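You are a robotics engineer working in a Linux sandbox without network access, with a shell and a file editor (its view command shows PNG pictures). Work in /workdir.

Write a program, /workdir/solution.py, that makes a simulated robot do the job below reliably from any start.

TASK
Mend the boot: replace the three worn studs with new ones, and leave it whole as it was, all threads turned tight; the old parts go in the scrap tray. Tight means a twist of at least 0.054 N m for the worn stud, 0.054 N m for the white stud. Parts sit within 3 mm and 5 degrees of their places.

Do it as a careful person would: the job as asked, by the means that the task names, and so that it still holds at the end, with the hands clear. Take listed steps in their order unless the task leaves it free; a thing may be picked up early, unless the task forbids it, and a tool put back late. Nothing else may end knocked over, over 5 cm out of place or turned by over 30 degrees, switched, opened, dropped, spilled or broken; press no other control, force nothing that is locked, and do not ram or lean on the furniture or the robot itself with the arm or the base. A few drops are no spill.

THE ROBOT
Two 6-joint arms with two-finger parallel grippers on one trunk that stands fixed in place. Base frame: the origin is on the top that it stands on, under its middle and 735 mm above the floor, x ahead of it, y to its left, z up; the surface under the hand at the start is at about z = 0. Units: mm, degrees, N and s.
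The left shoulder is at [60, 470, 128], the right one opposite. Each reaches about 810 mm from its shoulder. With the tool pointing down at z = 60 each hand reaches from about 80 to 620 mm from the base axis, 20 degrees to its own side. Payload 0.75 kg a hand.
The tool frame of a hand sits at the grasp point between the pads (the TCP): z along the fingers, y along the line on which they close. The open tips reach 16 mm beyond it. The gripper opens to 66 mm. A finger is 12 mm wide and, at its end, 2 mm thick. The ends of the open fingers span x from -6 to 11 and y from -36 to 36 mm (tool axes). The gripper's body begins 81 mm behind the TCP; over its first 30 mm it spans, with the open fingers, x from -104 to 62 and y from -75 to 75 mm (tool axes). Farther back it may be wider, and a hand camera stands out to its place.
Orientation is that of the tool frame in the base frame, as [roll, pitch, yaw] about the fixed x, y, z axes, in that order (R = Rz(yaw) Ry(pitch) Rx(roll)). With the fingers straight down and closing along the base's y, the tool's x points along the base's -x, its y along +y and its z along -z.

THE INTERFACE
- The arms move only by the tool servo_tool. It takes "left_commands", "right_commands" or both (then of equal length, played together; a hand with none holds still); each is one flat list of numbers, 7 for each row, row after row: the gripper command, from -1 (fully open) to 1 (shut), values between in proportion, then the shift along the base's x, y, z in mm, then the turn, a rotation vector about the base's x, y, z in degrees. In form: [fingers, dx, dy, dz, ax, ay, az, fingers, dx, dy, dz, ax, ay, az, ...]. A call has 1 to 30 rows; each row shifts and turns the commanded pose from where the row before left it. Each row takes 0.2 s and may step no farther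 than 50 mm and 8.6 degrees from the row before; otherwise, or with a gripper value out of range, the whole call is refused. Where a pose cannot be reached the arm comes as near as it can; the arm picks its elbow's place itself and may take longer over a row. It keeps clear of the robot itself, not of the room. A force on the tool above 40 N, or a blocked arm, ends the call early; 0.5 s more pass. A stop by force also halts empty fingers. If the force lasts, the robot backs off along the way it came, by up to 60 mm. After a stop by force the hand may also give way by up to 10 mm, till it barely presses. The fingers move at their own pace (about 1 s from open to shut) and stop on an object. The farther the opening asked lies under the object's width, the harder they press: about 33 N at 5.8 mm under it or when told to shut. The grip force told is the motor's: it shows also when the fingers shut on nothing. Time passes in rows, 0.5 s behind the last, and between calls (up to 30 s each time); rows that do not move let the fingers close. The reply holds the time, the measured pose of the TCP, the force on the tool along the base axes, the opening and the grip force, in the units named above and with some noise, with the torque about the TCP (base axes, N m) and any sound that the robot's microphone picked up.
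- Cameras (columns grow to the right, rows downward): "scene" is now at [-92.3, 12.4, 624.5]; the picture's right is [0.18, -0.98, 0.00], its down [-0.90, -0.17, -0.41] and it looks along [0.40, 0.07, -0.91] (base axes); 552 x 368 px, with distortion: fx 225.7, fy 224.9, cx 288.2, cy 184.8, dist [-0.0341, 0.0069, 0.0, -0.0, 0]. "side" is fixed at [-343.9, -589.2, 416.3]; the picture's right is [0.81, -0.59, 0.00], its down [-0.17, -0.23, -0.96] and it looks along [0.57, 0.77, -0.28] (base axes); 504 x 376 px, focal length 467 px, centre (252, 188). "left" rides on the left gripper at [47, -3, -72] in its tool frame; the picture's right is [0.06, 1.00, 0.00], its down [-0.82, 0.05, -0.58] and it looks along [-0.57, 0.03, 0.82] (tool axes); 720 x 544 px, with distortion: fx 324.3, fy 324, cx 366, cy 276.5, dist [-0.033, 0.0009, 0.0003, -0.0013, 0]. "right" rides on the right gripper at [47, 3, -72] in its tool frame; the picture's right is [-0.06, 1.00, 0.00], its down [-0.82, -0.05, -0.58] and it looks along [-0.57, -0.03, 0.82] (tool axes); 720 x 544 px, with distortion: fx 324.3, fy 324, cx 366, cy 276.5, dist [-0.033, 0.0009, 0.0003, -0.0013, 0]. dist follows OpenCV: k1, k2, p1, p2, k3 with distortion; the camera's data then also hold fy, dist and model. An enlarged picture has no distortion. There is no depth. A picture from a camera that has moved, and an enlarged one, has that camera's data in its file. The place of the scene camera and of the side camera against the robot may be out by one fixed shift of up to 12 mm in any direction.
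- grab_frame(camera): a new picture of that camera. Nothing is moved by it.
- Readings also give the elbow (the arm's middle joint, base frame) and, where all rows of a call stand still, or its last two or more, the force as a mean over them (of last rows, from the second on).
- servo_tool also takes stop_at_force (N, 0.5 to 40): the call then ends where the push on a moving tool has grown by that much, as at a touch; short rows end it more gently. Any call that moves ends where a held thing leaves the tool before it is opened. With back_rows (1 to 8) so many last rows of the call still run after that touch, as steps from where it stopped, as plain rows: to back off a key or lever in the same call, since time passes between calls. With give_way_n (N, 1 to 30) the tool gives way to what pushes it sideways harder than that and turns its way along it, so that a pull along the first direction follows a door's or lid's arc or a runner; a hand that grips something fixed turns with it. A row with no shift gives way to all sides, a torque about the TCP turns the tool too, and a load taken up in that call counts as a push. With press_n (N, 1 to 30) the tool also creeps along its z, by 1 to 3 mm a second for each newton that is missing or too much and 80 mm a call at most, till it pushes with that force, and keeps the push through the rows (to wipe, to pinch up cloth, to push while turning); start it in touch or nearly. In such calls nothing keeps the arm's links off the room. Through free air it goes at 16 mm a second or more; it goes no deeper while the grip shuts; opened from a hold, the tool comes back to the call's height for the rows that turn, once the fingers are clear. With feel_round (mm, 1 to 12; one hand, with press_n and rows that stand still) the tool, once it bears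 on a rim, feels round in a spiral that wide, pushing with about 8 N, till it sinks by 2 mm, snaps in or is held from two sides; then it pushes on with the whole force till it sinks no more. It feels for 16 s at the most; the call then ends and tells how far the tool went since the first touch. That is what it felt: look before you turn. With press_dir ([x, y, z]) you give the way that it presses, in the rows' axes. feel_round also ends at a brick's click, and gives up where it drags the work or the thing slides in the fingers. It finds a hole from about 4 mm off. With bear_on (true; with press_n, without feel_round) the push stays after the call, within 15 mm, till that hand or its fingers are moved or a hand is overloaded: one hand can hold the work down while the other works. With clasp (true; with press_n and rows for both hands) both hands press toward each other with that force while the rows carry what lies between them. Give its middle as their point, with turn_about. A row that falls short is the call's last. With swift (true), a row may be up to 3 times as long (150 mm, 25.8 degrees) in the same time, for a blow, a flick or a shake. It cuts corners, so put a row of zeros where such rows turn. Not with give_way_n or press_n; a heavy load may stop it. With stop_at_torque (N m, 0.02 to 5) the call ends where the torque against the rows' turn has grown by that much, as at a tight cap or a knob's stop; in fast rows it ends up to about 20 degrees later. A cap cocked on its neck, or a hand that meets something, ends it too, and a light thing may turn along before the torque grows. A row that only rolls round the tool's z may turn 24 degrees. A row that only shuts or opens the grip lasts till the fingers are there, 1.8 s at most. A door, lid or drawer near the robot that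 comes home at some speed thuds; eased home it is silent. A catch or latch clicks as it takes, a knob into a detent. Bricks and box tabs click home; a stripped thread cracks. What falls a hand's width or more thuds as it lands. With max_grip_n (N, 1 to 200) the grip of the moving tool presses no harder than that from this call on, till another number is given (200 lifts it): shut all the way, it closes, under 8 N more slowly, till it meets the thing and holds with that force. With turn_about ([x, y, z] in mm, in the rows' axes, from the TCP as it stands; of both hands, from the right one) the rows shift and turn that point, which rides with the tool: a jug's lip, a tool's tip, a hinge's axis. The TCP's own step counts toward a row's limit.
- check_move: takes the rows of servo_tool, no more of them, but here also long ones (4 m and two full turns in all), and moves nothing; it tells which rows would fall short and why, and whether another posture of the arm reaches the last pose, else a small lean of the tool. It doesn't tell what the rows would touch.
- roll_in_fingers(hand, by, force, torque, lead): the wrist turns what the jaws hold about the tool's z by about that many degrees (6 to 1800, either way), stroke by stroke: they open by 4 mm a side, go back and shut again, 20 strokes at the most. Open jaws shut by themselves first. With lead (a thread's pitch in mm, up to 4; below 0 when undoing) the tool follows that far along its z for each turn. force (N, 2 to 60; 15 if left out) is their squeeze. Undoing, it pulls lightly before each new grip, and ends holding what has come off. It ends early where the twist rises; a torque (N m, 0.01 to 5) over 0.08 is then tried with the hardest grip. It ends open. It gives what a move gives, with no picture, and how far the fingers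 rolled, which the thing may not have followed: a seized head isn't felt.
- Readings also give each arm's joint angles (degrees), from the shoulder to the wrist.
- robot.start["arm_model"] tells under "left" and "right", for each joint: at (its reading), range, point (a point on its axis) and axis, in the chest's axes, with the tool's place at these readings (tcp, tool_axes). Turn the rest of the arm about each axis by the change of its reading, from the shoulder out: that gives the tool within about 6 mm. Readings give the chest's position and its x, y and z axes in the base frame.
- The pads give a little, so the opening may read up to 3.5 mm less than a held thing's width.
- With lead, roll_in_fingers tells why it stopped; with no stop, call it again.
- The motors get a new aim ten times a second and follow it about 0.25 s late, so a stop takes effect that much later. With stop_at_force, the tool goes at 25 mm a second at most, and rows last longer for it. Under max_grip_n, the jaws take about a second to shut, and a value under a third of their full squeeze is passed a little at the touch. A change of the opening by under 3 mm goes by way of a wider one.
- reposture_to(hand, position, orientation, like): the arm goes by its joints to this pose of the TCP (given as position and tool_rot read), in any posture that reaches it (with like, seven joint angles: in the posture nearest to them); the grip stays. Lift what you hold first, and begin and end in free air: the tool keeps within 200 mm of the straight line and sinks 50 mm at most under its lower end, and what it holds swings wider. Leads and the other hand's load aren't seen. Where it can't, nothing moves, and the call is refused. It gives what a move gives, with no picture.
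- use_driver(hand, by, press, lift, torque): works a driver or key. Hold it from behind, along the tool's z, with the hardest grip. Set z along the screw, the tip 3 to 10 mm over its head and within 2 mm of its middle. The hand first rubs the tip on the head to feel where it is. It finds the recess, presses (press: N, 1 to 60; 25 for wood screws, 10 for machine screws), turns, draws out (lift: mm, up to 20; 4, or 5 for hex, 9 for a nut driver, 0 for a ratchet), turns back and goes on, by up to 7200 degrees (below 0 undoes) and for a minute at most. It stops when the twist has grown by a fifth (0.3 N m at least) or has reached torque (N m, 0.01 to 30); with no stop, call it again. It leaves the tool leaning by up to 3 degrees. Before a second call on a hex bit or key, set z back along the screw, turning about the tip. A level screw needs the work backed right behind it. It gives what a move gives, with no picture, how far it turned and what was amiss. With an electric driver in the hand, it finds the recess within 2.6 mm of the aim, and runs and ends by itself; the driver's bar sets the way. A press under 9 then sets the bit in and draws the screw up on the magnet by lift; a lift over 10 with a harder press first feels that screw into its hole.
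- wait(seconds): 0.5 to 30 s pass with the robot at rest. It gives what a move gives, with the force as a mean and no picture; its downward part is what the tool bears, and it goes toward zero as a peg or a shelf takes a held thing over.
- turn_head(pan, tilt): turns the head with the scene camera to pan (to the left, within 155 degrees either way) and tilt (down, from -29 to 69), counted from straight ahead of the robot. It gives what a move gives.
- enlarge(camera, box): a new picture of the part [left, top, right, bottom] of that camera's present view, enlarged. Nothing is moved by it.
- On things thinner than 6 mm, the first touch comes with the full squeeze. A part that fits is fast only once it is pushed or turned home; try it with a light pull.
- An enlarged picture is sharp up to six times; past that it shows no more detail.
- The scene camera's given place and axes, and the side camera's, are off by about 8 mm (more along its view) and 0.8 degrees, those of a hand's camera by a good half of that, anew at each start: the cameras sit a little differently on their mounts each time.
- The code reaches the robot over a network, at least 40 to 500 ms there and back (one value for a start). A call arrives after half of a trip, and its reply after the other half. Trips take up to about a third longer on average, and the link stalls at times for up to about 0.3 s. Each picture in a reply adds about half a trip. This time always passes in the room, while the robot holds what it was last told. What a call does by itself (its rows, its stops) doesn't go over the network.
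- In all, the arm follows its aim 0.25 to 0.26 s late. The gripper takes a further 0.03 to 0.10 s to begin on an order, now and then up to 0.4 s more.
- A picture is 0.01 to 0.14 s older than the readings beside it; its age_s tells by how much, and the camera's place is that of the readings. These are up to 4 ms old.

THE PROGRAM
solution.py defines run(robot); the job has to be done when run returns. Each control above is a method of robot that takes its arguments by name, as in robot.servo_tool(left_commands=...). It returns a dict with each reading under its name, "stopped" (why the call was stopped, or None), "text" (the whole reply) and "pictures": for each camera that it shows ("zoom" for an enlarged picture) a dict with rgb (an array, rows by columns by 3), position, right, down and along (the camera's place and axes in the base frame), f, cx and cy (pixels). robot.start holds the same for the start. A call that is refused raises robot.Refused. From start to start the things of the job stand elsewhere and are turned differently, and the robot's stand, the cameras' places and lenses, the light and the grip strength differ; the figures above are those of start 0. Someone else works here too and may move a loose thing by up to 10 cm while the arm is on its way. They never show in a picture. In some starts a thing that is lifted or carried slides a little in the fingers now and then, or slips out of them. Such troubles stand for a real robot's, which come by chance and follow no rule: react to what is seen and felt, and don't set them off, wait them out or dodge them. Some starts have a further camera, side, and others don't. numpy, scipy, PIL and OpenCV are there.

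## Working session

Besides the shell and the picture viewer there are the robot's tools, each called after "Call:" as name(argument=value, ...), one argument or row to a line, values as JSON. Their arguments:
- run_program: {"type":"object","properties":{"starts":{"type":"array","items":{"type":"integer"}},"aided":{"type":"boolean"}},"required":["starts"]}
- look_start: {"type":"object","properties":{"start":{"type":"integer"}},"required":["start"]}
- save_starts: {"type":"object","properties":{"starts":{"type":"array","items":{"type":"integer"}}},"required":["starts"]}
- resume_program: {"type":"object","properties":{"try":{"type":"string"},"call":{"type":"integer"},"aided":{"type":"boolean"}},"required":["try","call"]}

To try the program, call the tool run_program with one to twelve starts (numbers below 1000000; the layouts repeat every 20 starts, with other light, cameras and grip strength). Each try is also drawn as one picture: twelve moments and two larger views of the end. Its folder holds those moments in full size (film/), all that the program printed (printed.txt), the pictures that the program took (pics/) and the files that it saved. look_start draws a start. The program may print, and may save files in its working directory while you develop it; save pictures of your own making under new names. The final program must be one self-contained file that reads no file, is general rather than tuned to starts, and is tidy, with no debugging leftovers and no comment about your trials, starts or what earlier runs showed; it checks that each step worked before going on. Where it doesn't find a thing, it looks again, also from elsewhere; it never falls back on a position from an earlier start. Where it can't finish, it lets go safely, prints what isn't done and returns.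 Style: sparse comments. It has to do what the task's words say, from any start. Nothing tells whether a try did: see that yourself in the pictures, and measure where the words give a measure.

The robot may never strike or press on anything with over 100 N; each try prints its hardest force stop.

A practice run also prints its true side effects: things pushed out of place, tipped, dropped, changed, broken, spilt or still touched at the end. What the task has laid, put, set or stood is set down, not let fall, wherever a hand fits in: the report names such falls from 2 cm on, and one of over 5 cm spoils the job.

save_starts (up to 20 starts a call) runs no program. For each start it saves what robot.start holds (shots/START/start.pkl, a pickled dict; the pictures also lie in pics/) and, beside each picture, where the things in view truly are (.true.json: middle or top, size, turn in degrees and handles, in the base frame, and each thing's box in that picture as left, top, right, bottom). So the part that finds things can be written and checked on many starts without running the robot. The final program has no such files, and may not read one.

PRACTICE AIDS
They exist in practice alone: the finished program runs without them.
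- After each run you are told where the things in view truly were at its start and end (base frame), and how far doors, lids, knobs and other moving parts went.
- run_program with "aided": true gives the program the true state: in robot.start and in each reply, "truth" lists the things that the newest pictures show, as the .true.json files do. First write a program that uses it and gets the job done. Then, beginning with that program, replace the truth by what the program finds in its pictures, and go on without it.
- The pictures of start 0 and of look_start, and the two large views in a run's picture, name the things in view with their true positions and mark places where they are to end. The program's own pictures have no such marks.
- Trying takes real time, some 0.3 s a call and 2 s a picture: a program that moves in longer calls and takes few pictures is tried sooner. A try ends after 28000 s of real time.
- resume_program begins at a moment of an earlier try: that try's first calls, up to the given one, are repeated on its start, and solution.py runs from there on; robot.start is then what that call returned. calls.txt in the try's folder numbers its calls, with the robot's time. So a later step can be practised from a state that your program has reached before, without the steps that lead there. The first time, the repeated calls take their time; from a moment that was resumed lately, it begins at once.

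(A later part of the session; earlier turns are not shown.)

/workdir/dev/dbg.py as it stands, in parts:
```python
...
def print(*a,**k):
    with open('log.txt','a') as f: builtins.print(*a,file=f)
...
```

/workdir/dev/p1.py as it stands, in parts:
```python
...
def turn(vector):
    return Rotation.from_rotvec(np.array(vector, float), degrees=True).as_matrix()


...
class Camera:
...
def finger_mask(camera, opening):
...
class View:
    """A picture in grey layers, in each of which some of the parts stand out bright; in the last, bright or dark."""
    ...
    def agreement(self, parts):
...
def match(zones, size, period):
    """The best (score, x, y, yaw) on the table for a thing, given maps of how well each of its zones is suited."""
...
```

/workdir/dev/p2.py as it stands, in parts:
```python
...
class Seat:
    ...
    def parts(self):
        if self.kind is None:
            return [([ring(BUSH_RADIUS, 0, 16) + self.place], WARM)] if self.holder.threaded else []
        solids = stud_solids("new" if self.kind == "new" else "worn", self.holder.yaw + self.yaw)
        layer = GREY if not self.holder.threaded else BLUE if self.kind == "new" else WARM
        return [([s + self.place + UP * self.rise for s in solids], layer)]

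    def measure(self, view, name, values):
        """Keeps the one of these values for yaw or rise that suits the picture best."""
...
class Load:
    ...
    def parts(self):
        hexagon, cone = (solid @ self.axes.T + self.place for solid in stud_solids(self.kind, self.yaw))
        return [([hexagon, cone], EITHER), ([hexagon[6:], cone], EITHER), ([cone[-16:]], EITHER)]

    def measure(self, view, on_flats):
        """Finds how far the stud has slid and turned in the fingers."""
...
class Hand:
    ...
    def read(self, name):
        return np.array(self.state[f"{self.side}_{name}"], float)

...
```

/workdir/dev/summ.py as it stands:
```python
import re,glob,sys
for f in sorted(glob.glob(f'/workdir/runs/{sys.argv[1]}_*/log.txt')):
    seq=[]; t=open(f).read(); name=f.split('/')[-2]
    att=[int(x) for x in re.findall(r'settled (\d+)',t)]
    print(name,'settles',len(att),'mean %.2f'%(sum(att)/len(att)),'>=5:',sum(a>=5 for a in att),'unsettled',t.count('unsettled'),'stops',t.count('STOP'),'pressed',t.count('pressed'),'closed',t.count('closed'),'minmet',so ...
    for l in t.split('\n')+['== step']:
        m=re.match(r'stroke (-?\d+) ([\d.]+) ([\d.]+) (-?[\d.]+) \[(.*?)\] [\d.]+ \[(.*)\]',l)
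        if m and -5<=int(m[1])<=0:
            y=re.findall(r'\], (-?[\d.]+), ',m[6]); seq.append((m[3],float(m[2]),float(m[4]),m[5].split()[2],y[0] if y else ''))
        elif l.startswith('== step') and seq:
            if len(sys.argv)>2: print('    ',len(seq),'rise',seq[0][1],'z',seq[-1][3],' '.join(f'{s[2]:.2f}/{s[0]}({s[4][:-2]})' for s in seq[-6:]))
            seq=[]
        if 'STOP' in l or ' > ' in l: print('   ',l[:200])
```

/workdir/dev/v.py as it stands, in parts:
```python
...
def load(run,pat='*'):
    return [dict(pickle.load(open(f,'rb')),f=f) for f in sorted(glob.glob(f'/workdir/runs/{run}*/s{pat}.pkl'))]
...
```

```bash
cd /workdir/dev; python3 summ.py 035 1
```

```text
035_start112 settles 102 mean 0.83 >=5: 2 unsettled 0 stops 0 pressed 4 closed 40 minmet [0.64, 0.65, 0.68]
     22 rise 0.12 z 3.28 0.24/15.6(156) 0.26/15.6(156) 0.21/15.6(156) 0.22/16.0(156) 0.24/16.0(156) 0.28/16.3(156)
     22 rise 0.12 z 3.34 0.25/15.6(-166) 0.32/15.6(-166) 0.23/15.6(-166) 0.30/15.6(-166) 0.36/16.0(-166) 0.28/16.3(-166)
     25 rise 0.12 z 4.16 0.18/15.6(-124) 0.12/15.6(-127) 0.23/15.6(-127) 0.24/16.0(-127) 0.26/16.0(-127) 0.29/16.3(-127)
035_start115 settles 98 mean 0.87 >=5: 4 unsettled 0 stops 0 pressed 4 closed 38 minmet [0.63, 0.65, 0.67]
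     20 rise 0.12 z 2.49 0.13/15.3(164) 0.13/15.3(163) 0.23/15.5(163) 0.17/15.3(163) 0.28/15.5(163) 0.25/15.8(163)
     18 rise 0.12 z 1.52 0.11/15.3(135) 0.12/15.3(132) 0.11/15.3(129) 0.27/15.3(129) 0.29/15.5(129) 0.36/16.0(129)
     18 rise 0.12 z 3.26 0.08/15.3(-109) 0.13/15.3(-111) 0.13/15.3(-114) 0.20/15.3(-115) 0.26/15.5(-115) 0.31/16.0(-115)
035_start122 settles 105 mean 0.93 >=5: 1 unsettled 0 stops 0 pressed 4 closed 41 minmet [0.62, 0.64, 0.64]
     22 rise 0.12 z 2.83 0.21/15.5(168) 0.26/15.5(168) 0.18/15.2(168) 0.22/15.5(168) 0.31/15.5(168) 0.29/15.8(168)
     18 rise 0.12 z 2.24 0.16/15.2(-165) 0.11/15.2(-168) 0.09/15.2(-171) 0.21/15.2(-173) 0.27/15.5(-173) 0.33/15.8(-173)
     17 rise 0.12 z 2.48 0.12/15.2(-108) 0.13/15.2(-110) 0.10/15.2(-113) 0.21/15.2(-115) 0.20/15.5(-115) 0.24/15.8(-115)
035_start127 settles 109 mean 0.98 >=5: 4 unsettled 0 stops 0 pressed 4 closed 43 minmet [0.59, 0.6, 0.61]
     21 rise 0.12 z 3.87 0.10/15.2(170) 0.16/15.6(169) 0.29/15.6(169) 0.19/15.6(169) 0.29/15.6(169) 0.28/16.0(169)
     24 rise 0.12 z 3.82 0.12/15.2(173) 0.16/15.2(170) 0.16/15.6(169) 0.23/15.6(168) 0.28/15.6(168) 0.26/16.0(168)
     21 rise 0.12 z 4.25 0.23/15.6(-121) 0.25/15.6(-121) 0.15/15.2(-121) 0.20/15.6(-121) 0.23/16.0(-121) 0.19/16.3(-121)
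035_start131 settles 103 mean 1.04 >=5: 2 unsettled 0 stops 0 pressed 4 closed 40 minmet [0.61, 0.64, 0.67]
     23 rise 0.12 z 2.41 0.05/15.4(105) 0.09/15.4(102) 0.05/15.4(99) 0.16/15.4(97) 0.32/15.6(97) 0.27/16.0(97)
     20 rise 0.12 z 2.1 0.09/15.4(-165) 0.22/15.4(-165) 0.30/15.6(-165) 0.28/15.4(-165) 0.34/15.6(-165) 0.30/16.0(-165)
     24 rise 0.12 z 2.84 0.11/15.4(-120) 0.16/15.4(-123) 0.17/15.4(-126) 0.26/15.6(-126) 0.26/15.8(-126) 0.26/16.1(-126)
035_start138 settles 104 mean 0.99 >=5: 2 unsettled 1 stops 0 pressed 4 closed 40 minmet [0.6, 0.62, 0.63]
          attempt:493 > work:469 > advance:421 > start_thread:312 > settle:327
     21 rise 0.12 z 2.3 0.18/15.5(167) 0.25/15.5(167) 0.17/15.5(167) 0.30/15.5(167) 0.25/15.8(167) 0.24/16.1(167)
     23 rise 0.12 z 3.27 0.14/15.2(171) 0.08/15.2(168) 0.13/15.2(166) 0.18/15.5(164) 0.23/15.5(164) 0.26/15.8(164)
     20 rise 0.12 z 3.47 0.17/15.5(-119) 0.16/15.5(-119) 0.28/15.5(-119) 0.19/15.5(-119) 0.29/15.5(-119) 0.27/15.8(-119)
035_start151 settles 101 mean 1.01 >=5: 2 unsettled 0 stops 0 pressed 4 closed 39 minmet [0.63, 0.63, 0.66]
     20 rise 0.12 z 2.65 0.12/15.5(115) 0.17/15.5(112) 0.21/15.5(111) 0.31/15.5(111) 0.27/15.8(111) 0.26/16.1(111)
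     21 rise 0.12 z 3.39 0.17/15.5(134) 0.26/15.5(134) 0.28/15.8(134) 0.19/15.5(134) 0.31/15.5(134) 0.33/15.8(134)
     18 rise 0.12 z 2.93 0.16/15.2(-103) 0.13/15.2(-106) 0.11/15.2(-109) 0.19/15.5(-111) 0.26/15.5(-111) 0.23/15.8(-111)
035_start156 settles 107 mean 1.19 >=5: 5 unsettled 0 stops 0 pressed 3 closed 43 minmet [0.53, 0.53, 0.55]
     23 rise 0.12 z 2.46 0.12/15.3(94) 0.12/15.3(91) 0.12/15.3(88) 0.13/15.3(86) 0.28/15.5(86) 0.31/15.8(86)
     17 rise 0.12 z 3.8 0.13/15.3(127) 0.12/15.3(124) 0.11/15.3(121) 0.17/15.3(118) 0.23/15.5(118) 0.28/15.8(118)
     17 rise 0.12 z 2.28 0.12/15.3(-114) 0.14/15.3(-117) 0.12/15.3(-120) 0.20/15.3(-121) 0.26/15.5(-121) 0.28/15.8(-121)
035_start176 settles 32 mean 0.91 >=5: 0 unsettled 0 stops 0 pressed 0 closed 14 minmet [0.08, 0.12, 0.12]
          attempt:493 > work:469 > advance:423 > take_out:409 > unscrew:263 > regrip:236 > hover:142
          attempt:493 > work:469 > advance:423 > take_out:409 > unscrew:263 > regrip:236 > hover:142
          attempt:493 > work:469 > advance:423 > take_out:409 > unscrew:263 > regrip:236 > hover:142
          attempt:493 > work:469 > advance:423 > take_out:409 > unscrew:263 > regrip:236 > hover:142
          attempt:493 > work:469 > advance:423 > take_out:409 > unscrew:263 > regrip:236 > hover:142
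          attempt:493 > work:469 > advance:423 > take_out:409 > unscrew:263 > regrip:236 > hover:142
035_start189 settles 110 mean 1.10 >=5: 5 unsettled 0 stops 0 pressed 4 closed 43 minmet [0.6, 0.61, 0.61]
     22 rise 0.12 z 4.37 0.19/15.5(-124) 0.30/15.7(-124) 0.21/15.5(-124) 0.23/15.5(-124) 0.25/15.7(-124) 0.27/15.8(-124)
     22 rise 0.12 z 2.39 0.25/15.7(173) 0.17/15.3(173) 0.22/15.5(173) 0.24/15.5(173) 0.29/15.8(173) 0.22/16.4(173)
     22 rise 0.12 z 2.52 0.12/15.3(-161) 0.15/15.3(-164) 0.13/15.3(-167) 0.22/15.5(-168) 0.29/15.7(-168) 0.24/16.0(-168)
035_start209 settles 110 mean 1.02 >=5: 2 unsettled 0 stops 0 pressed 4 closed 43 minmet [0.52, 0.58, 0.6]
     22 rise 0.12 z 2.42 0.21/15.4(-124) 0.26/15.7(-124) 0.22/15.4(-124) 0.22/15.4(-124) 0.28/15.7(-124) 0.30/16.0(-124)
     20 rise 0.12 z 3.24 0.11/15.4(174) 0.22/15.4(172) 0.26/15.4(172) 0.18/15.4(172) 0.28/15.7(172) 0.23/16.0(172)
     18 rise 0.12 z 2.79 0.11/15.4(-146) 0.09/15.4(-149) 0.15/15.4(-150) 0.28/15.4(-150) 0.23/15.7(-150) 0.23/16.2(-150)
035_start229 settles 109 mean 1.08 >=5: 4 unsettled 0 stops 1 pressed 4 closed 42 minmet [0.57, 0.63, 0.64]
       STOP stopped in row 4 (right hand): the force on the tool passed its limit at 40 N (the readings are from after the stop); the commanded pose is now the measured one
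          attempt:493 > work:469 > advance:421 > start_thread:309 > settle:322 > move:237
     21 rise 0.12 z 3.02 0.13/15.2(-125) 0.24/15.6(-125) 0.31/15.6(-125) 0.17/16.0(-125) 0.31/16.0(-125) 0.23/16.8(-125)
     18 rise 0.12 z 2.11 0.14/15.2(-179) 0.09/15.2(178) 0.11/15.2(175) 0.17/15.2(174) 0.26/15.6(174) 0.25/16.0(173)
     22 rise 0.12 z 4.02 0.10/15.2(-158) 0.14/15.2(-161) 0.11/15.2(-164) 0.10/15.2(-166) 0.19/15.6(-166) 0.25/16.0(-166)
```

```bash
cd /workdir/runs; grep -n "hover:142" 035_start176/log.txt | head -2; n=$(grep -n "hover:142" 035_start176/log.txt | head -1 | cut -d: -f1); sed -n "$((n-6)),$((n+22))p" 035_start176/log.txt | grep -v colour | cut -c1-200; echo; n=$(grep -n "STOP" 035_start229/log.txt | head -1 | cut -d: -f1); sed -n "$((n-14)),$((n+2))p" 035_start229/log.txt | cut -c1-250; echo;  n=$(grep -n "unsettled" 035_start138/log.txt | head -1 | cut -d: -f1); sed -n "$((n-16)),$((n+1))p" 035_start138/log.txt | cut -c1-200; ls 035_start176/v*.jpg | wc -l
```

```text
203:      attempt:493 > work:469 > advance:423 > take_out:409 > unscrew:263 > regrip:236 > hover:142
218:      attempt:493 > work:469 > advance:423 > take_out:409 > unscrew:263 > regrip:236 > hover:142
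      pic 24
   settled 0 [ 0.27  0.1  -0.89 -0.54  0.61 -2.53]
closed 15.3 20.6 [-0.03  0.1  -0.99 -0.54  0.61 -2.53] -28.32 3.26 [('worn ', [284.0, -98.0, 141.0], 4.0, 0)]
stroke 300 4.09 15.3 -0.03 [-0.02 -0.04  5.  ] 282.6 [('worn ', [284.0, -98.0, 141.0], -56.0, 1)]
look left boot [-1.04  8.24 -2.99  0.43 -0.52 -2.59] 0.18 -> [-6.3   3.46 -0.68] [-1.76 -0.21 -3.71]
      pic 25
      attempt:493 > work:469 > advance:423 > take_out:409 > unscrew:263 > regrip:236 > hover:142
      at 298.9 [283.54 -89.88 198.12] [('white', [297.0, -211.0, 31.0], -90.0, 0), ('white', [336.0, -98.0, 140.0], -90.0, 0), ('white', [278.0, -40.0, 140.0], -90.0, 0), ('white', [297.0, -258.0, 31.
checkpoint 3 time 298.9
look left boot [ 0.78  0.45 -2.31 -0.47  0.88 -0.78] 0.87 -> [-4.48 -4.34  0.01] [-2.67  1.16 -1.88]
      pic 26

== step None [('worn', False), ('new', True), ('new', True), (None, False), ('worn', True), ('new', True)]
look left boot [ 0.68  8.03 -1.84  0.44 -0.08 -2.38] 0.17 -> [-3.81  3.69 -1.83] [-2.2   1.14 -4.26]
      pic 27
      attempt:493 > work:469 > advance:423 > take_out:409 > unscrew:263 > regrip:236 > hover:142
      at 310.9 [282.42 -90.74 189.51] [('white', [297.0, -211.0, 31.0], -90.0, 0), ('white', [336.0, -98.0, 140.0], -90.0, 0), ('white', [278.0, -40.0, 140.0], -90.0, 0), ('white', [297.0, -258.0, 31.
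checkpoint 4 time 310.9
look left boot [ 0.17  0.23  0.18  0.14  0.02 -0.05] 0.85 -> [-4.31 -4.1   0.19] [-2.53  1.18 -1.92]
      pic 28

   push 8.0 9.2 15.2
checkpoint 7 time 457.2

== step ('right', 'new') [(None, False), ('new', True), ('new', True), (None, False), (None, False), ('new', True)]
   load (np.float64(0.0), 0) [-0.12 -0.01  0.91 -0.26  1.43  0.17] 0.83 [ 0.42  0.01 16.96] -4.4
look right boot [-2.48  2.21  0.59  0.58  0.62 -1.24] 0.85 -> [-1.03  1.8   0.34] [-1.   -2.62 -3.15]
      pic 40
   colour [ 29. -32.] None [-0.15 -0.15 -0.19] [ 0.41  0.25 -0.46] -0.26
      HELD 467.5 w 15.2 slide,tilt (np.float64(2.1), 1) [337.07   6.2  171.44]
      try 0 [  2.2   -0.14 -26.1 ] want [ 0.42 -0.12  5.18 -1.81 -3.53 -0.29] got [ 0.43  0.03  5.39 -1.82 -3.66 -0.38] lag [-1.56 -0.12 -0.58 -0.19 -0.17  0.17] q [42.4  30.54]
   settled 1 [ 0.1  -0.14  2.5   0.19 -0.11 -0.1 ]
   load (np.float64(0.0), 0) [-0.12  0.04  0.78 -0.16  1.1  -0.81] 0.75 [ 0.44 -0.04 17.09] -4.8
look right boot [ 0.76 -0.5  -0.22  0.13  0.02  0.27] 0.79 -> [-0.27  1.3   0.12] [-0.86 -2.6  -2.89]
      pic 41
   STOP stopped in row 4 (right hand): the force on the tool passed its limit at 40 N (the readings are from after the stop); the commanded pose is now the measured one
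      attempt:493 > work:469 > advance:421 > start_thread:309 > settle:322 > move:237
      at 469.8 [337.13   6.4  157.92] [('white', [297.0, -161.0, 31.0], -90.0, 0), ('white', [336.0, -48.0, 140.0], -90.0, 0), ('white', [278.0, 9.0, 140.0], -90.0, 0), ('white', [297.0, -208.0, 31.0], -90.0, 0), ('white', [336.0, 10.0, 145.0], -59.0

   load (np.float64(-1.5), 0) [ 0.72 -0.44 -0.65 -0.06  1.93  0.49] 0.63 [-0.13  0.44 17.19] 1.7
look right boot [ 0.27 -0.01 -0.94  0.25 -0.28  0.56] 0.92 -> [0.22 0.78 1.92] [-0.12  3.07 -0.14]
      pic 37
      HELD 456.5 w 15.5 slide,tilt (np.float64(2.2), 0) [233.12 -39.52 158.72]
      try 0 [-0.79  0.9  -1.43] want [ 1.55  1.76 -2.36 -3.31  2.91  1.99] got [ 1.35  1.7  -2.09 -3.35  2.95  2.07] lag [-1.73 -0.25 -0.55 -0.11 -0.14  0.15] q [19.62 76.47]
      try 1 [-1.19  1.8   0.97] want [ 0.    0.    0.    0.5  -0.37  0.  ] got [-0.18 -0.01 -0.    0.39 -0.12 -0.  ] lag [-1.73 -0.23 -0.66 -0.11 -0.14  0.14] q [21.32 74.38]
      try 2 [-1.39  1.5   0.97] want [ 0.    0.    0.    0.53 -0.27  0.  ] got [-0.15 -0.06  0.08  0.31 -0.09  0.03] lag [-1.73 -0.23 -0.66 -0.11 -0.24  0.14] q [21.31 74.38]
      try 3 [-1.49  1.6   0.97] want [ 0.52  0.12 -0.34 -0.66  0.16 -0.11] got [ 0.4   0.05 -0.08 -0.75  0.14 -0.15] lag [-1.71 -0.21 -0.69 -0.13 -0.3   0.14] q [21.26 74.46]
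      try 4 [-0.89  1.4   0.77] want [ 0.    0.    0.    0.38 -0.29  0.  ] got [-0.17 -0.02  0.02  0.31 -0.07  0.01] lag [-1.71 -0.19 -0.8  -0.13 -0.3   0.15] q [21.3  74.38]
      try 5 [-1.19  1.4   0.77] want [ 0.    0.    0.    0.46 -0.26  0.  ] got [-0.16 -0.03  0.05  0.31 -0.09  0.03] lag [-1.7  -0.19 -0.8  -0.14 -0.38  0.15] q [21.28 74.4 ]
      try 6 [-1.39  1.4   0.87] want [ 0.    0.    0.    0.52 -0.24  0.  ] got [-0.21 -0.01  0.    0.45 -0.04 -0.15] lag [-1.7  -0.18 -0.82 -0.15 -0.43  0.15] q [21.25 74.45]
      try 7 [-1.59  1.4   0.87] want [ 0.66  0.14 -0.33 -0.96  0.23  0.14] got [ 0.52  0.18 -0.19 -1.01  0.3   0.19] lag [-1.69 -0.17 -0.82 -0.15 -0.49  0.15] q [21.24 74.45]
      try 8 [-0.89  1.2   1.07] want [ 0.    0.    0.    0.36 -0.24  0.  ] got [-0.11 -0.01  0.    0.22 -0.02 -0.12] lag [-1.69 -0.19 -0.86 -0.15 -0.49  0.12] q [21.42 74.26]
      try 9 [-0.99  1.2   1.07] want [ 0.    0.    0.    0.39 -0.23  0.  ] got [-0.15 -0.01  0.02  0.31 -0.08  0.03] lag [-1.69 -0.18 -0.86 -0.15 -0.56  0.12] q [21.41 74.26]
      try 10 [-1.19  1.1   1.17] want [ 0.    0.    0.    0.43 -0.18  0.  ] got [-0.21 -0.04  0.04  0.45 -0.05 -0.14] lag [-1.69 -0.18 -0.87 -0.16 -0.61  0.12] q [21.4  74.28]
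      try 11 [-1.29  1.2   1.17] want [ 0.6   0.   -0.21 -0.93  0.09  0.19] got [ 0.52 -0.02  0.   -1.09 -0.    0.2 ] lag [-1.67 -0.17 -0.88 -0.17 -0.64  0.12] q [21.36 74.32]
   unsettled [-1.29  1.2   1.17 -0.21 -0.91  0.5 ] [[ 0.31 -1.67 -0.95 -0.12 -0.64 -0.03]
 [ 0.69 -0.16 -0.17  0.47  0.15  0.25]]
35
```

```bash
cd /workdir/runs; python3 - <<'E'
import cv2,numpy as np
ims=[cv2.imread(f'035_start176/v{n:03d}.jpg') for n in (25,26)]
ims2=[cv2.imread(f'035_start229/v{n:03d}.jpg') for n in (40,41)]
cv2.imwrite('/workdir/pics/a.png',np.vstack([np.hstack(ims),np.hstack(ims2)]))
E
n=$(grep -n "STOP" 035_start229/log.txt | head -1 | cut -d: -f1); sed -n "$((n+2)),$((n+30))p" 035_start229/log.txt | cut -c1-330 | grep -v colour
```

```text
      at 469.8 [337.13   6.4  157.92] [('white', [297.0, -161.0, 31.0], -90.0, 0), ('white', [336.0, -48.0, 140.0], -90.0, 0), ('white', [278.0, 9.0, 140.0], -90.0, 0), ('white', [297.0, -208.0, 31.0], -90.0, 0), ('white', [336.0, 10.0, 145.0], -59.0, 0), ('white', [328.0, 140.0, 140.0], -90.0, 0), ('worn ', [324.0, 281.0, 20.0]
checkpoint 8 time 469.8
   push 8.0 2.9 15.2
   push 8.0 3.4 15.2
   push 8.0 3.9 15.2
   load (np.float64(0.75), 0) [-0.12  0.03 -0.02 -0.09  0.92  0.32] 0.65 [ 0.52 -0.03 18.63] -5.0
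look right boot [ 0.58 -0.41 -0.48  0.4  -0.43 -0.51] 1.0 -> [ 0.31  0.89 -0.36] [-0.46 -3.01 -3.41]
      pic 42

== step ('right', 'new') [(None, False), ('new', True), ('new', True), (None, False), (None, False), ('new', True)]
   load (np.float64(0.75), 0) [-0.58  0.06  1.31 -0.23  1.55  0.18] 0.82 [ 0.97 -0.06 17.32] -4.3
look right boot [-1.19  0.6   0.96 -0.31  0.65  0.23] 0.89 -> [-0.88  1.48  0.6 ] [-0.78 -2.38 -3.17]
      pic 43
      try 0 [  1.47   0.83 -27.05] want [ 0.    2.8   0.   -0.22  0.6   0.  ] got [-0.01  2.42  1.5  -0.25 -0.11  0.  ] lag [-1.6  -0.12 -0.58 -0.25 -0.13  0.17] q [41.86 31.25]
      try 1 [0.87 1.63 4.05] want [ 0.   -0.42  0.    0.   -0.62  0.  ] got [ 0.01 -0.26  0.81 -0.03 -1.05  0.03] lag [-1.6   0.08 -1.28 -0.95 -0.13  0.64] q [44.28 32.75]
      try 2 [0.07 0.23 5.65] want [ 0.   -0.59  0.    0.   -0.18  0.  ] got [ 0.   -0.4  -0.74  0.03 -0.09  0.06] lag [-1.65  0.08 -1.76 -1.44  0.12  0.64] q [44.02 33.56]
   settled 3 [-0.73 -1.27 -2.05 -0.33 -0.48  0.34]
   load (np.float64(0.75), 0) [-0.42  0.18  0.87 -0.07  1.08 -0.02] 0.64 [ 0.82 -0.18 17.74] -4.8
look right boot [ 0.63 -0.3  -0.46 -0.03  0.04  0.2 ] 0.8 -> [-0.24  1.18  0.14] [-0.81 -2.34 -2.96]
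      pic 44
      try 0 [ -1.47  -1.3  -13.19] want [ 0.17 -2.5   7.16 -0.38 -5.02 -0.77] got [ 0.26 -2.2   6.9  -0.26 -5.04 -0.73] lag [-1.7   0.08 -1.28 -0.95  0.09  0.64] q [43.62 32.82]
      try 1 [ 0.63 -1.5   1.41] want [ 0.    0.    0.   -0.38  0.27  0.  ] got [-0.03  0.01 -0.5  -0.31  0.75 -0.  ] lag [-1.84  0.08 -1.28 -0.84  0.1   0.64] q [41.42 39.72]
   settled 2 [ 0.13  0.3  -0.89  0.34  0.03 -0.06]
```

View /workdir/pics/a.png

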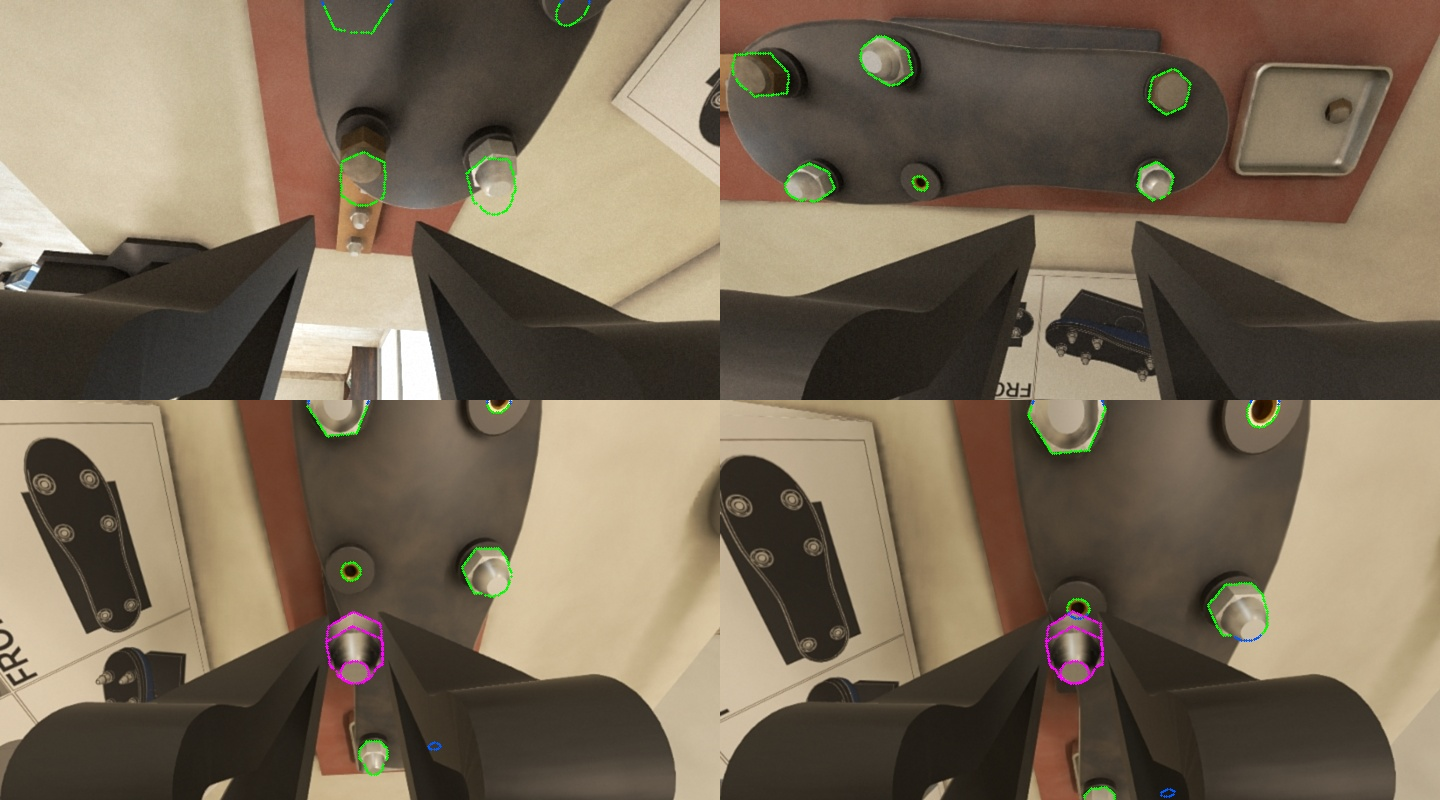

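```bash
cd /workdir/runs; n=$(grep -n "unsettled" 035_start138/log.txt | head -1 | cut -d: -f1); sed -n "$((n-36)),$((n-13))p;$((n+3)),$((n+32))p" 035_start138/log.txt | grep -E "load|HELD|look|push|pressed|closed" | sed 's/np.float64//' | cut -c1-170;  python3 - <<'E'
import cv2,numpy as np
ims=[cv2.imread(f'035_start138/v{n:03d}.jpg')[120:330,250:470] for n in (35,36,37,39,40,41)]
cv2.imwrite('/workdir/pics/a.png',cv2.resize(np.vstack([np.hstack(ims[:3]),np.hstack(ims[3:])]),None,fx=2,fy=2))
import re,glob
for kind in ('worn','new'):
  rows=[]
  for f in glob.glob('03[05]_*/log.txt'):
    cur=None
    for l in open(f):
        m=re.match(r"== step \('\w+', '(\w+)'\)",l)
        if l.startswith('== step'): cur=m and m[1]
        m=re.match(r"   load \(np.float64\((.*?)\), (.*?)\) \[(.*?)\] ([\d.]+) \[(.*?)\] (.*)",l)
        if m and cur==kind: st=[float(x) for x in m[3].split()]; rows.append((float(m[1])-st[2],st[4],float(m[4]),st[0]))
  r=np.array(rows); print(kind,len(r),'slide,tilt,met,x pct',np.percentile(r,[1,10,50,90,99],axis=0).T.round(2))
E
```

```text
closed 15.5 19.3 [ 0.02 -0.22 -1.07 -0.22  0.01 -0.07] 3.0 0.0 [('white', [247.0, -254.0, 31.0], -90.0, 0)]
      HELD 438.4 w 15.5 slide,tilt ((-0.4), 2) [ 248.42 -246.45   52.17]
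   push 8.0 10.1 15.5
      HELD 443.1 w 15.5 slide,tilt ((6.3), 0) [ 242.9  -253.8   200.87]
      HELD 449.0 w 15.5 slide,tilt ((4.4), 2) [231.8  -38.1  203.97]
   load ((-0.75), 0) [ 0.21 -0.26 -1.01 -0.18 -2.05  0.28] 0.52 [ 0.71  0.26 18.34] -2.3
look right boot [-0.12  0.13 -1.47 -0.56  0.9  -0.79] 0.99 -> [-0.12  0.13  2.8 ] [-0.24  3.06 -0.58]
   load ((-0.75), 0) [-0.12 -0.11 -0.37 -0.23 -1.81 -0.23] 0.38 [ 1.01  0.11 17.69] -2.0
look right boot [ 0.07  0.65  0.06 -0.11  0.29 -0.12] 0.95 -> [-0.05  0.78  2.86] [-0.35  3.35 -0.7 ]
      HELD 454.4 w 15.5 slide,tilt ((2.5), 4) [232.45 -38.62 162.06]
   load ((-1.5), 0) [ 0.72 -0.44 -0.65 -0.06  1.93  0.49] 0.63 [-0.13  0.44 17.19] 1.7
look right boot [ 0.27 -0.01 -0.94  0.25 -0.28  0.56] 0.92 -> [0.22 0.78 1.92] [-0.12  3.07 -0.14]
      HELD 456.5 w 15.5 slide,tilt ((2.2), 0) [233.12 -39.52 158.72]
   push 8.0 8.1 15.5
   load ((0.75), 0) [ 0.14 -0.2   0.04 -0.14 -2.58  0.11] 0.42 [ 0.79  0.2  18.78] -2.8
look right boot [ 1.75 -1.36  1.15  0.34 -0.06  0.05] 0.99 -> [ 1.96 -0.58  3.07] [ 0.22  3.01 -0.08]
      HELD 485.2 w 15.5 slide,tilt ((3.1), 4) [234.56 -37.38 199.67]
   load ((0.0), 0) [ 0.13 -0.22 -0.29 -0.2  -1.97  0.08] 0.54 [ 0.77  0.22 18.36] -2.2
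look right boot [-1.59  0.48  0.01 -0.39  0.64 -0.42] 0.98 -> [ 0.37 -0.1   3.07] [-0.16  3.65 -0.5 ]
   load ((-0.75), 0) [ 0.08 -0.07 -0.28 -0.26 -0.49  0.07] 0.4 [ 0.7   0.07 17.6 ] -0.7
look right boot [ 0.12  0.07  0.08 -0.09  0.17 -0.2 ] 0.95 -> [ 0.5  -0.04  3.15] [-0.25  3.81 -0.7 ]
   load ((-0.75), 0) [ 1.26 -0.19 -0.73 -0.11  2.86 -0.13] 0.63 [-0.75  0.19 17.98] 2.7
look right boot [ 0.05  0.22  0.04  0.17  0.2  -0.15] 0.87 -> [0.55 0.18 3.19] [-0.07  4.02 -0.85]
      HELD 495.1 w 15.2 slide,tilt ((3.7), 0) [232.75 -39.22 160.19]
worn 64 slide,tilt,met,x pct [[-0.73 -0.21  0.35  0.79  2.66]
 [-0.71 -0.35  0.32  0.96  1.49]
 [ 0.51  0.71  0.82  0.88  0.92]
 [-0.19 -0.02  0.22  0.47  0.69]]
new 197 slide,tilt,met,x pct [[-2.63 -1.95 -0.65  0.43  1.54]
 [-1.97 -0.49  0.45  1.28  1.83]
 [ 0.42  0.64  0.73  0.82  0.88]
 [-1.64 -0.81 -0.29  0.18  0.72]]
```

View /workdir/pics/a.png

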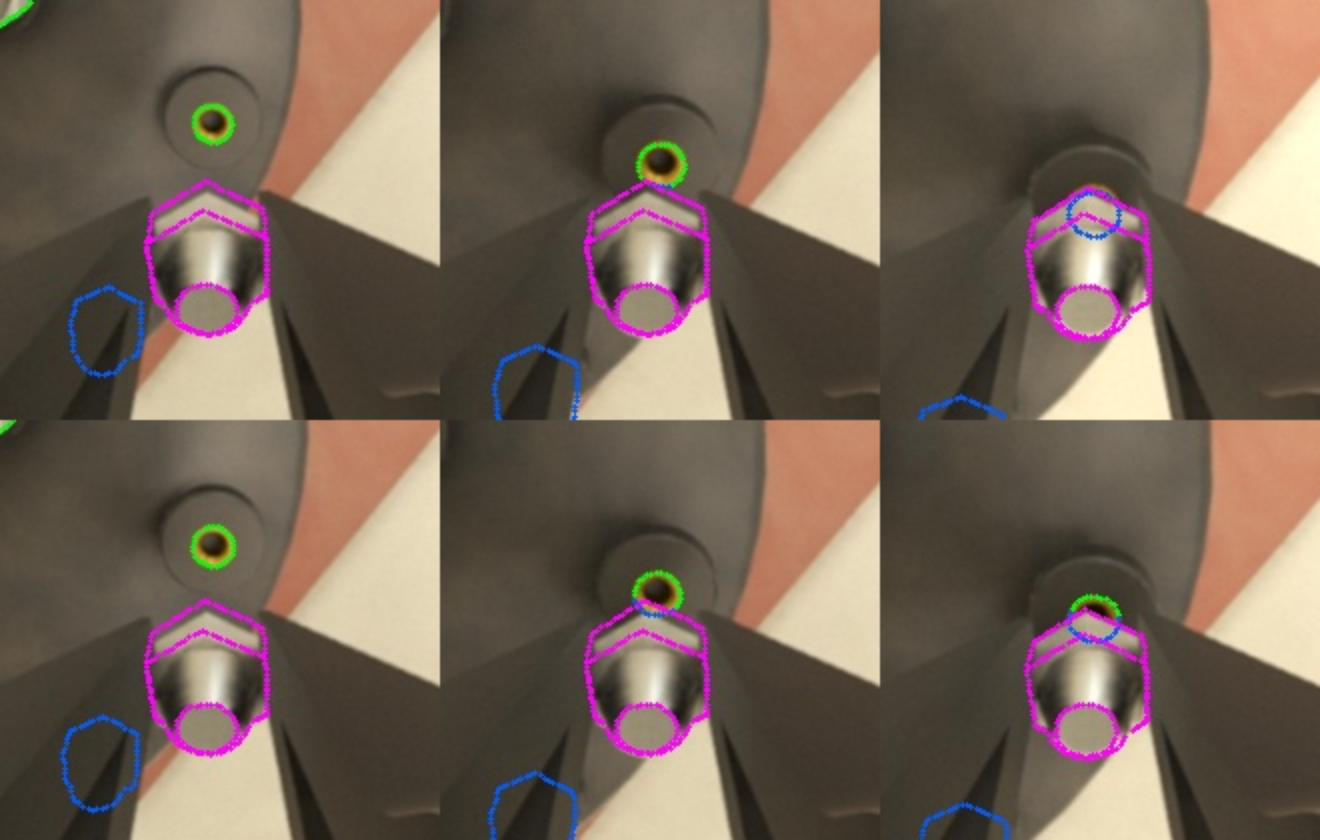

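```bash
cd /workdir/dev; cat > t_load.py <<'E'
import pickle,glob,re,json,sys,cv2,copy,p2
from p3 import *
p2.log=lambda *a:None
def cases(run):
    t=open(run+'/log.txt').read(); cks=[(int(a),float(b)) for a,b in re.findall(r'checkpoint (\d+) time ([\d.]+)',t)]
    calls=[l.split() for l in open(run+'/calls.txt')]; grabs=[float(c[1]) for c in calls if c[3]=='grab_frame']
    fs=sorted(f for f in glob.glob(run+'/pics/*.png') if not f.split('/')[-1].startswith('000'))
    assert len(fs)==len(grabs),(len(fs),len(grabs))
    for (k,t0),(_,t1) in zip(cks,cks[1:]):
        rep=pickle.load(open(f'{run}/ck{k:02d}.pkl','rb'))
        h=next((h for h in rep.hands if h.load),None)
        if not h or (h is rep.scrapper and h.load.kind=='worn'): continue
        out=[]
        for f in [f for f,tt in zip(fs,grabs) if t0<tt<t1][:3]:
            j=json.load(open(f[:-4]+'.json')); j['rgb']=cv2.imread(f)[...,::-1]; c=Camera(j,*h.mount)
            out.append((f,View(c,finger_mask(c,float(h.read('grip_width'))))))
        yield k,h,out
if __name__=='__main__':
  for run in sys.argv[1:]:
    for k,h,out in cases(run):
        l=copy.deepcopy(h.load); g=l.gripped[0]; res=[]
        for f,v in out:
            l.measure(v,True); res.append('%s t%4.1f a%.2f'%((l.place-g)[[0,2]].round(1),np.degrees(l.axes[0,2]-l.gripped[1][0,2]),v.agreement(l.parts())))
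        print(run[-8:],k,l.kind,g[[0,2]].round(1),' | '.join(res))
E
ls ../runs/035_start138/pics | head -8; cat ../runs/035_start138/pics/$(ls ../runs/035_start138/pics | grep 'right.json' | tail -1) | head -c 600; python3 t_load.py ../runs/035_start138 ../runs/035_start112 ../runs/035_start229
```

```text
000_left.json
000_left.png
000_right.json
000_right.png
000_scene.json
000_scene.png
000_side.json
000_side.png
{"position": [214.4, -9.4, 324.7], "right": [0.0438, 0.9986, 0.0285], "down": [0.7803, -0.052, 0.6232], "along": [0.6238, -0.005, -0.7815], "f": 324.3, "cx": 366.0, "cy": 276.5, "fy": 324.0, "dist": [-0.033, 0.0009, 0.0003, -0.0013, 0], "model": "radial", "age_s": 0.03}start138 7 new [ 0.7 18.1] [-0.   0.3] t-2.1 a0.47 | [-0.   0.3] t-2.1 a0.44 | [-0.9 -0.9] t 1.9 a0.58
start138 8 new [ 0.7 18.1] [0.  0.7] t-2.6 a0.36 | [0.  0.3] t-2.0 a0.46 | [0.  0.3] t-2.0 a0.42
start138 10 new [ 0.6 15.8] [ 0.2 -0.8] t-0.5 a0.59 | [ 0.8 -2.2] t 0.2 a0.67 | [ 0.8 -2.2] t 0.1 a0.69
start138 13 new [ 0.1 17.3] [ 0.7 -1.3] t-0.4 a0.63 | [ 0.6 -1. ] t-0.7 a0.60 | [ 0.6 -1. ] t-0.5 a0.56
start138 16 new [ 0.4 17.5] [-0.1  0.5] t-0.4 a0.72 | [-0.   0.3] t-0.2 a0.58 | [ 0.5 -1.3] t 0.9 a0.54
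start112 7 new [ 0.6 17.5] [ 0.1 -1.1] t 1.8 a0.64 | [-0.  -0.7] t 1.7 a0.60 | [ 0.1 -0.6] t 1.1 a0.59
start112 9 new [ 0.2 16.1] [ 0.1 -1.8] t 0.1 a0.60 | [ 0.3 -2.1] t 0.1 a0.69 | [ 0.2 -2. ] t 0.1 a0.67
start112 12 new [ 0.8 18. ] [ 0.  -0.7] t 0.4 a0.62 | [ 0.5 -2. ] t 1.0 a0.61 | [ 0.5 -2. ] t 1.0 a0.70
start112 15 new [ 1.3 17.4] [ 0.1 -1.5] t 0.8 a0.66 | [ 0.1 -1.3] t 0.6 a0.66 | [-0.1 -0.9] t 0.6 a0.65
start229 7 new [ 0.4 17.9] [ 0.  -0.9] t 1.4 a0.71 | [ 0.1 -0.8] t 1.1 a0.65
start229 8 new [ 0.4 17.9] [0.1 0.8] t 0.9 a0.55 | [ 0.6 -0.5] t 1.5 a0.68 | [ 0.4 -0.1] t 1.1 a0.61
start229 10 new [ 1.  15.5] [ 0.3 -0.9] t 0.4 a0.64 | [ 0.6 -1.6] t 0.5 a0.66 | [ 0.7 -1.8] t 0.5 a0.69
start229 13 new [-0.1 17.4] [0.3 1.9] t-1.6 a0.58 | [ 1.5 -1.5] t 0.2 a0.61 | [ 1.5 -1.3] t-0.0 a0.62
start229 16 new [ 0.1 17.5] [ 0.1 -1.2] t 0.6 a0.68 | [ 0.2 -1.4] t 0.9 a0.68 | [ 0.3 -1.4] t 0.7 a0.66
```

```bash
cd /workdir/dev; cat > t_load2.py <<'E'
from t_load import *
import time
for run in sys.argv[1:]:
  for k,h,out in cases(run):
    l=copy.deepcopy(h.load); g=l.gripped[0]
    if k not in (7,8,9,13): continue
    for f,v in out[:2]:
        res=[]
        for s in np.arange(-3,6.1,1.0):
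            best=(0,)
            for x in np.arange(-3,3.1,.4):
              for t in (-2,0,2):
                l.axes=turn([0,t,0])@l.gripped[1]; l.place=g-l.gripped[1][:,2]*s+[x,0,0]; best=max(best,(v.agreement(l.parts()),x,t))
            res.append('%d:%.2f(%.1f,%d)'%(s,*best))
        print(run[-3:],k,' '.join(res))
E
python3 t_load2.py ../runs/035_start138 ../runs/035_start112
```

```text
138 7 -3:0.30(2.2,2) -2:0.31(1.4,2) -1:0.34(1.0,2) 0:0.41(0.2,2) 1:0.45(-2.2,-2) 2:0.59(-2.6,-2) 3:0.61(-2.6,0) 4:0.55(-3.0,2) 5:0.39(-3.0,2) 6:0.23(3.0,-2)
138 7 -3:0.37(2.2,2) -2:0.41(1.4,2) -1:0.41(0.6,2) 0:0.44(-1.4,-2) 1:0.52(-2.2,-2) 2:0.56(-2.6,-2) 3:0.51(-3.0,-2) 4:0.45(-3.0,2) 5:0.34(-3.0,2) 6:0.29(3.0,-2)
138 8 -3:0.25(2.2,-2) -2:0.24(2.2,2) -1:0.26(1.4,2) 0:0.28(-1.8,2) 1:0.32(0.2,2) 2:0.35(-1.0,2) 3:0.34(-2.2,0) 4:0.33(-3.0,0) 5:0.30(-3.0,2) 6:0.23(3.0,-2)
138 8 -3:0.29(2.6,2) -2:0.32(1.8,2) -1:0.36(1.0,2) 0:0.42(0.2,2) 1:0.45(-1.8,-2) 2:0.59(-2.6,-2) 3:0.62(-3.0,-2) 4:0.53(-3.0,0) 5:0.41(-3.0,2) 6:0.25(3.0,-2)
138 13 -3:0.54(1.4,-2) -2:0.62(1.0,0) -1:0.62(0.6,0) 0:0.54(0.2,2) 1:0.50(-0.2,2) 2:0.43(-0.6,2) 3:0.41(-2.2,2) 4:0.43(-3.0,2) 5:0.34(-1.8,2) 6:0.33(-2.6,2)
138 13 -3:0.50(1.4,-2) -2:0.56(1.0,0) -1:0.57(0.6,0) 0:0.53(0.2,2) 1:0.48(-0.2,2) 2:0.45(-1.4,2) 3:0.45(-2.2,2) 4:0.48(-3.0,2) 5:0.29(-2.2,2) 6:0.29(3.0,-2)
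112 7 -3:0.51(1.0,-2) -2:0.56(0.6,-2) -1:0.56(0.2,0) 0:0.57(-0.2,0) 1:0.54(-0.6,2) 2:0.49(-1.0,0) 3:0.43(-1.4,0) 4:0.43(-1.8,0) 5:0.43(-2.2,2) 6:0.43(-2.6,2)
112 7 -3:0.44(1.0,-2) -2:0.49(0.6,-2) -1:0.49(0.2,0) 0:0.54(-0.2,0) 1:0.50(-0.6,2) 2:0.51(-1.0,0) 3:0.44(-1.4,0) 4:0.41(-1.8,2) 5:0.41(-2.2,2) 6:0.37(-2.6,2)
112 9 -3:0.56(0.6,-2) -2:0.59(0.2,0) -1:0.56(-0.2,0) 0:0.51(-0.6,2) 1:0.47(-1.0,2) 2:0.45(-1.4,2) 3:0.40(-1.8,2) 4:0.35(-2.2,2) 5:0.32(-2.6,2) 6:0.30(2.6,-2)
112 9 -3:0.60(0.6,-2) -2:0.68(0.2,0) -1:0.61(-0.2,2) 0:0.54(-1.0,2) 1:0.51(-1.8,2) 2:0.47(-2.2,2) 3:0.45(-3.0,2) 4:0.29(-2.2,2) 5:0.29(-2.6,2) 6:0.31(2.6,-2)
```

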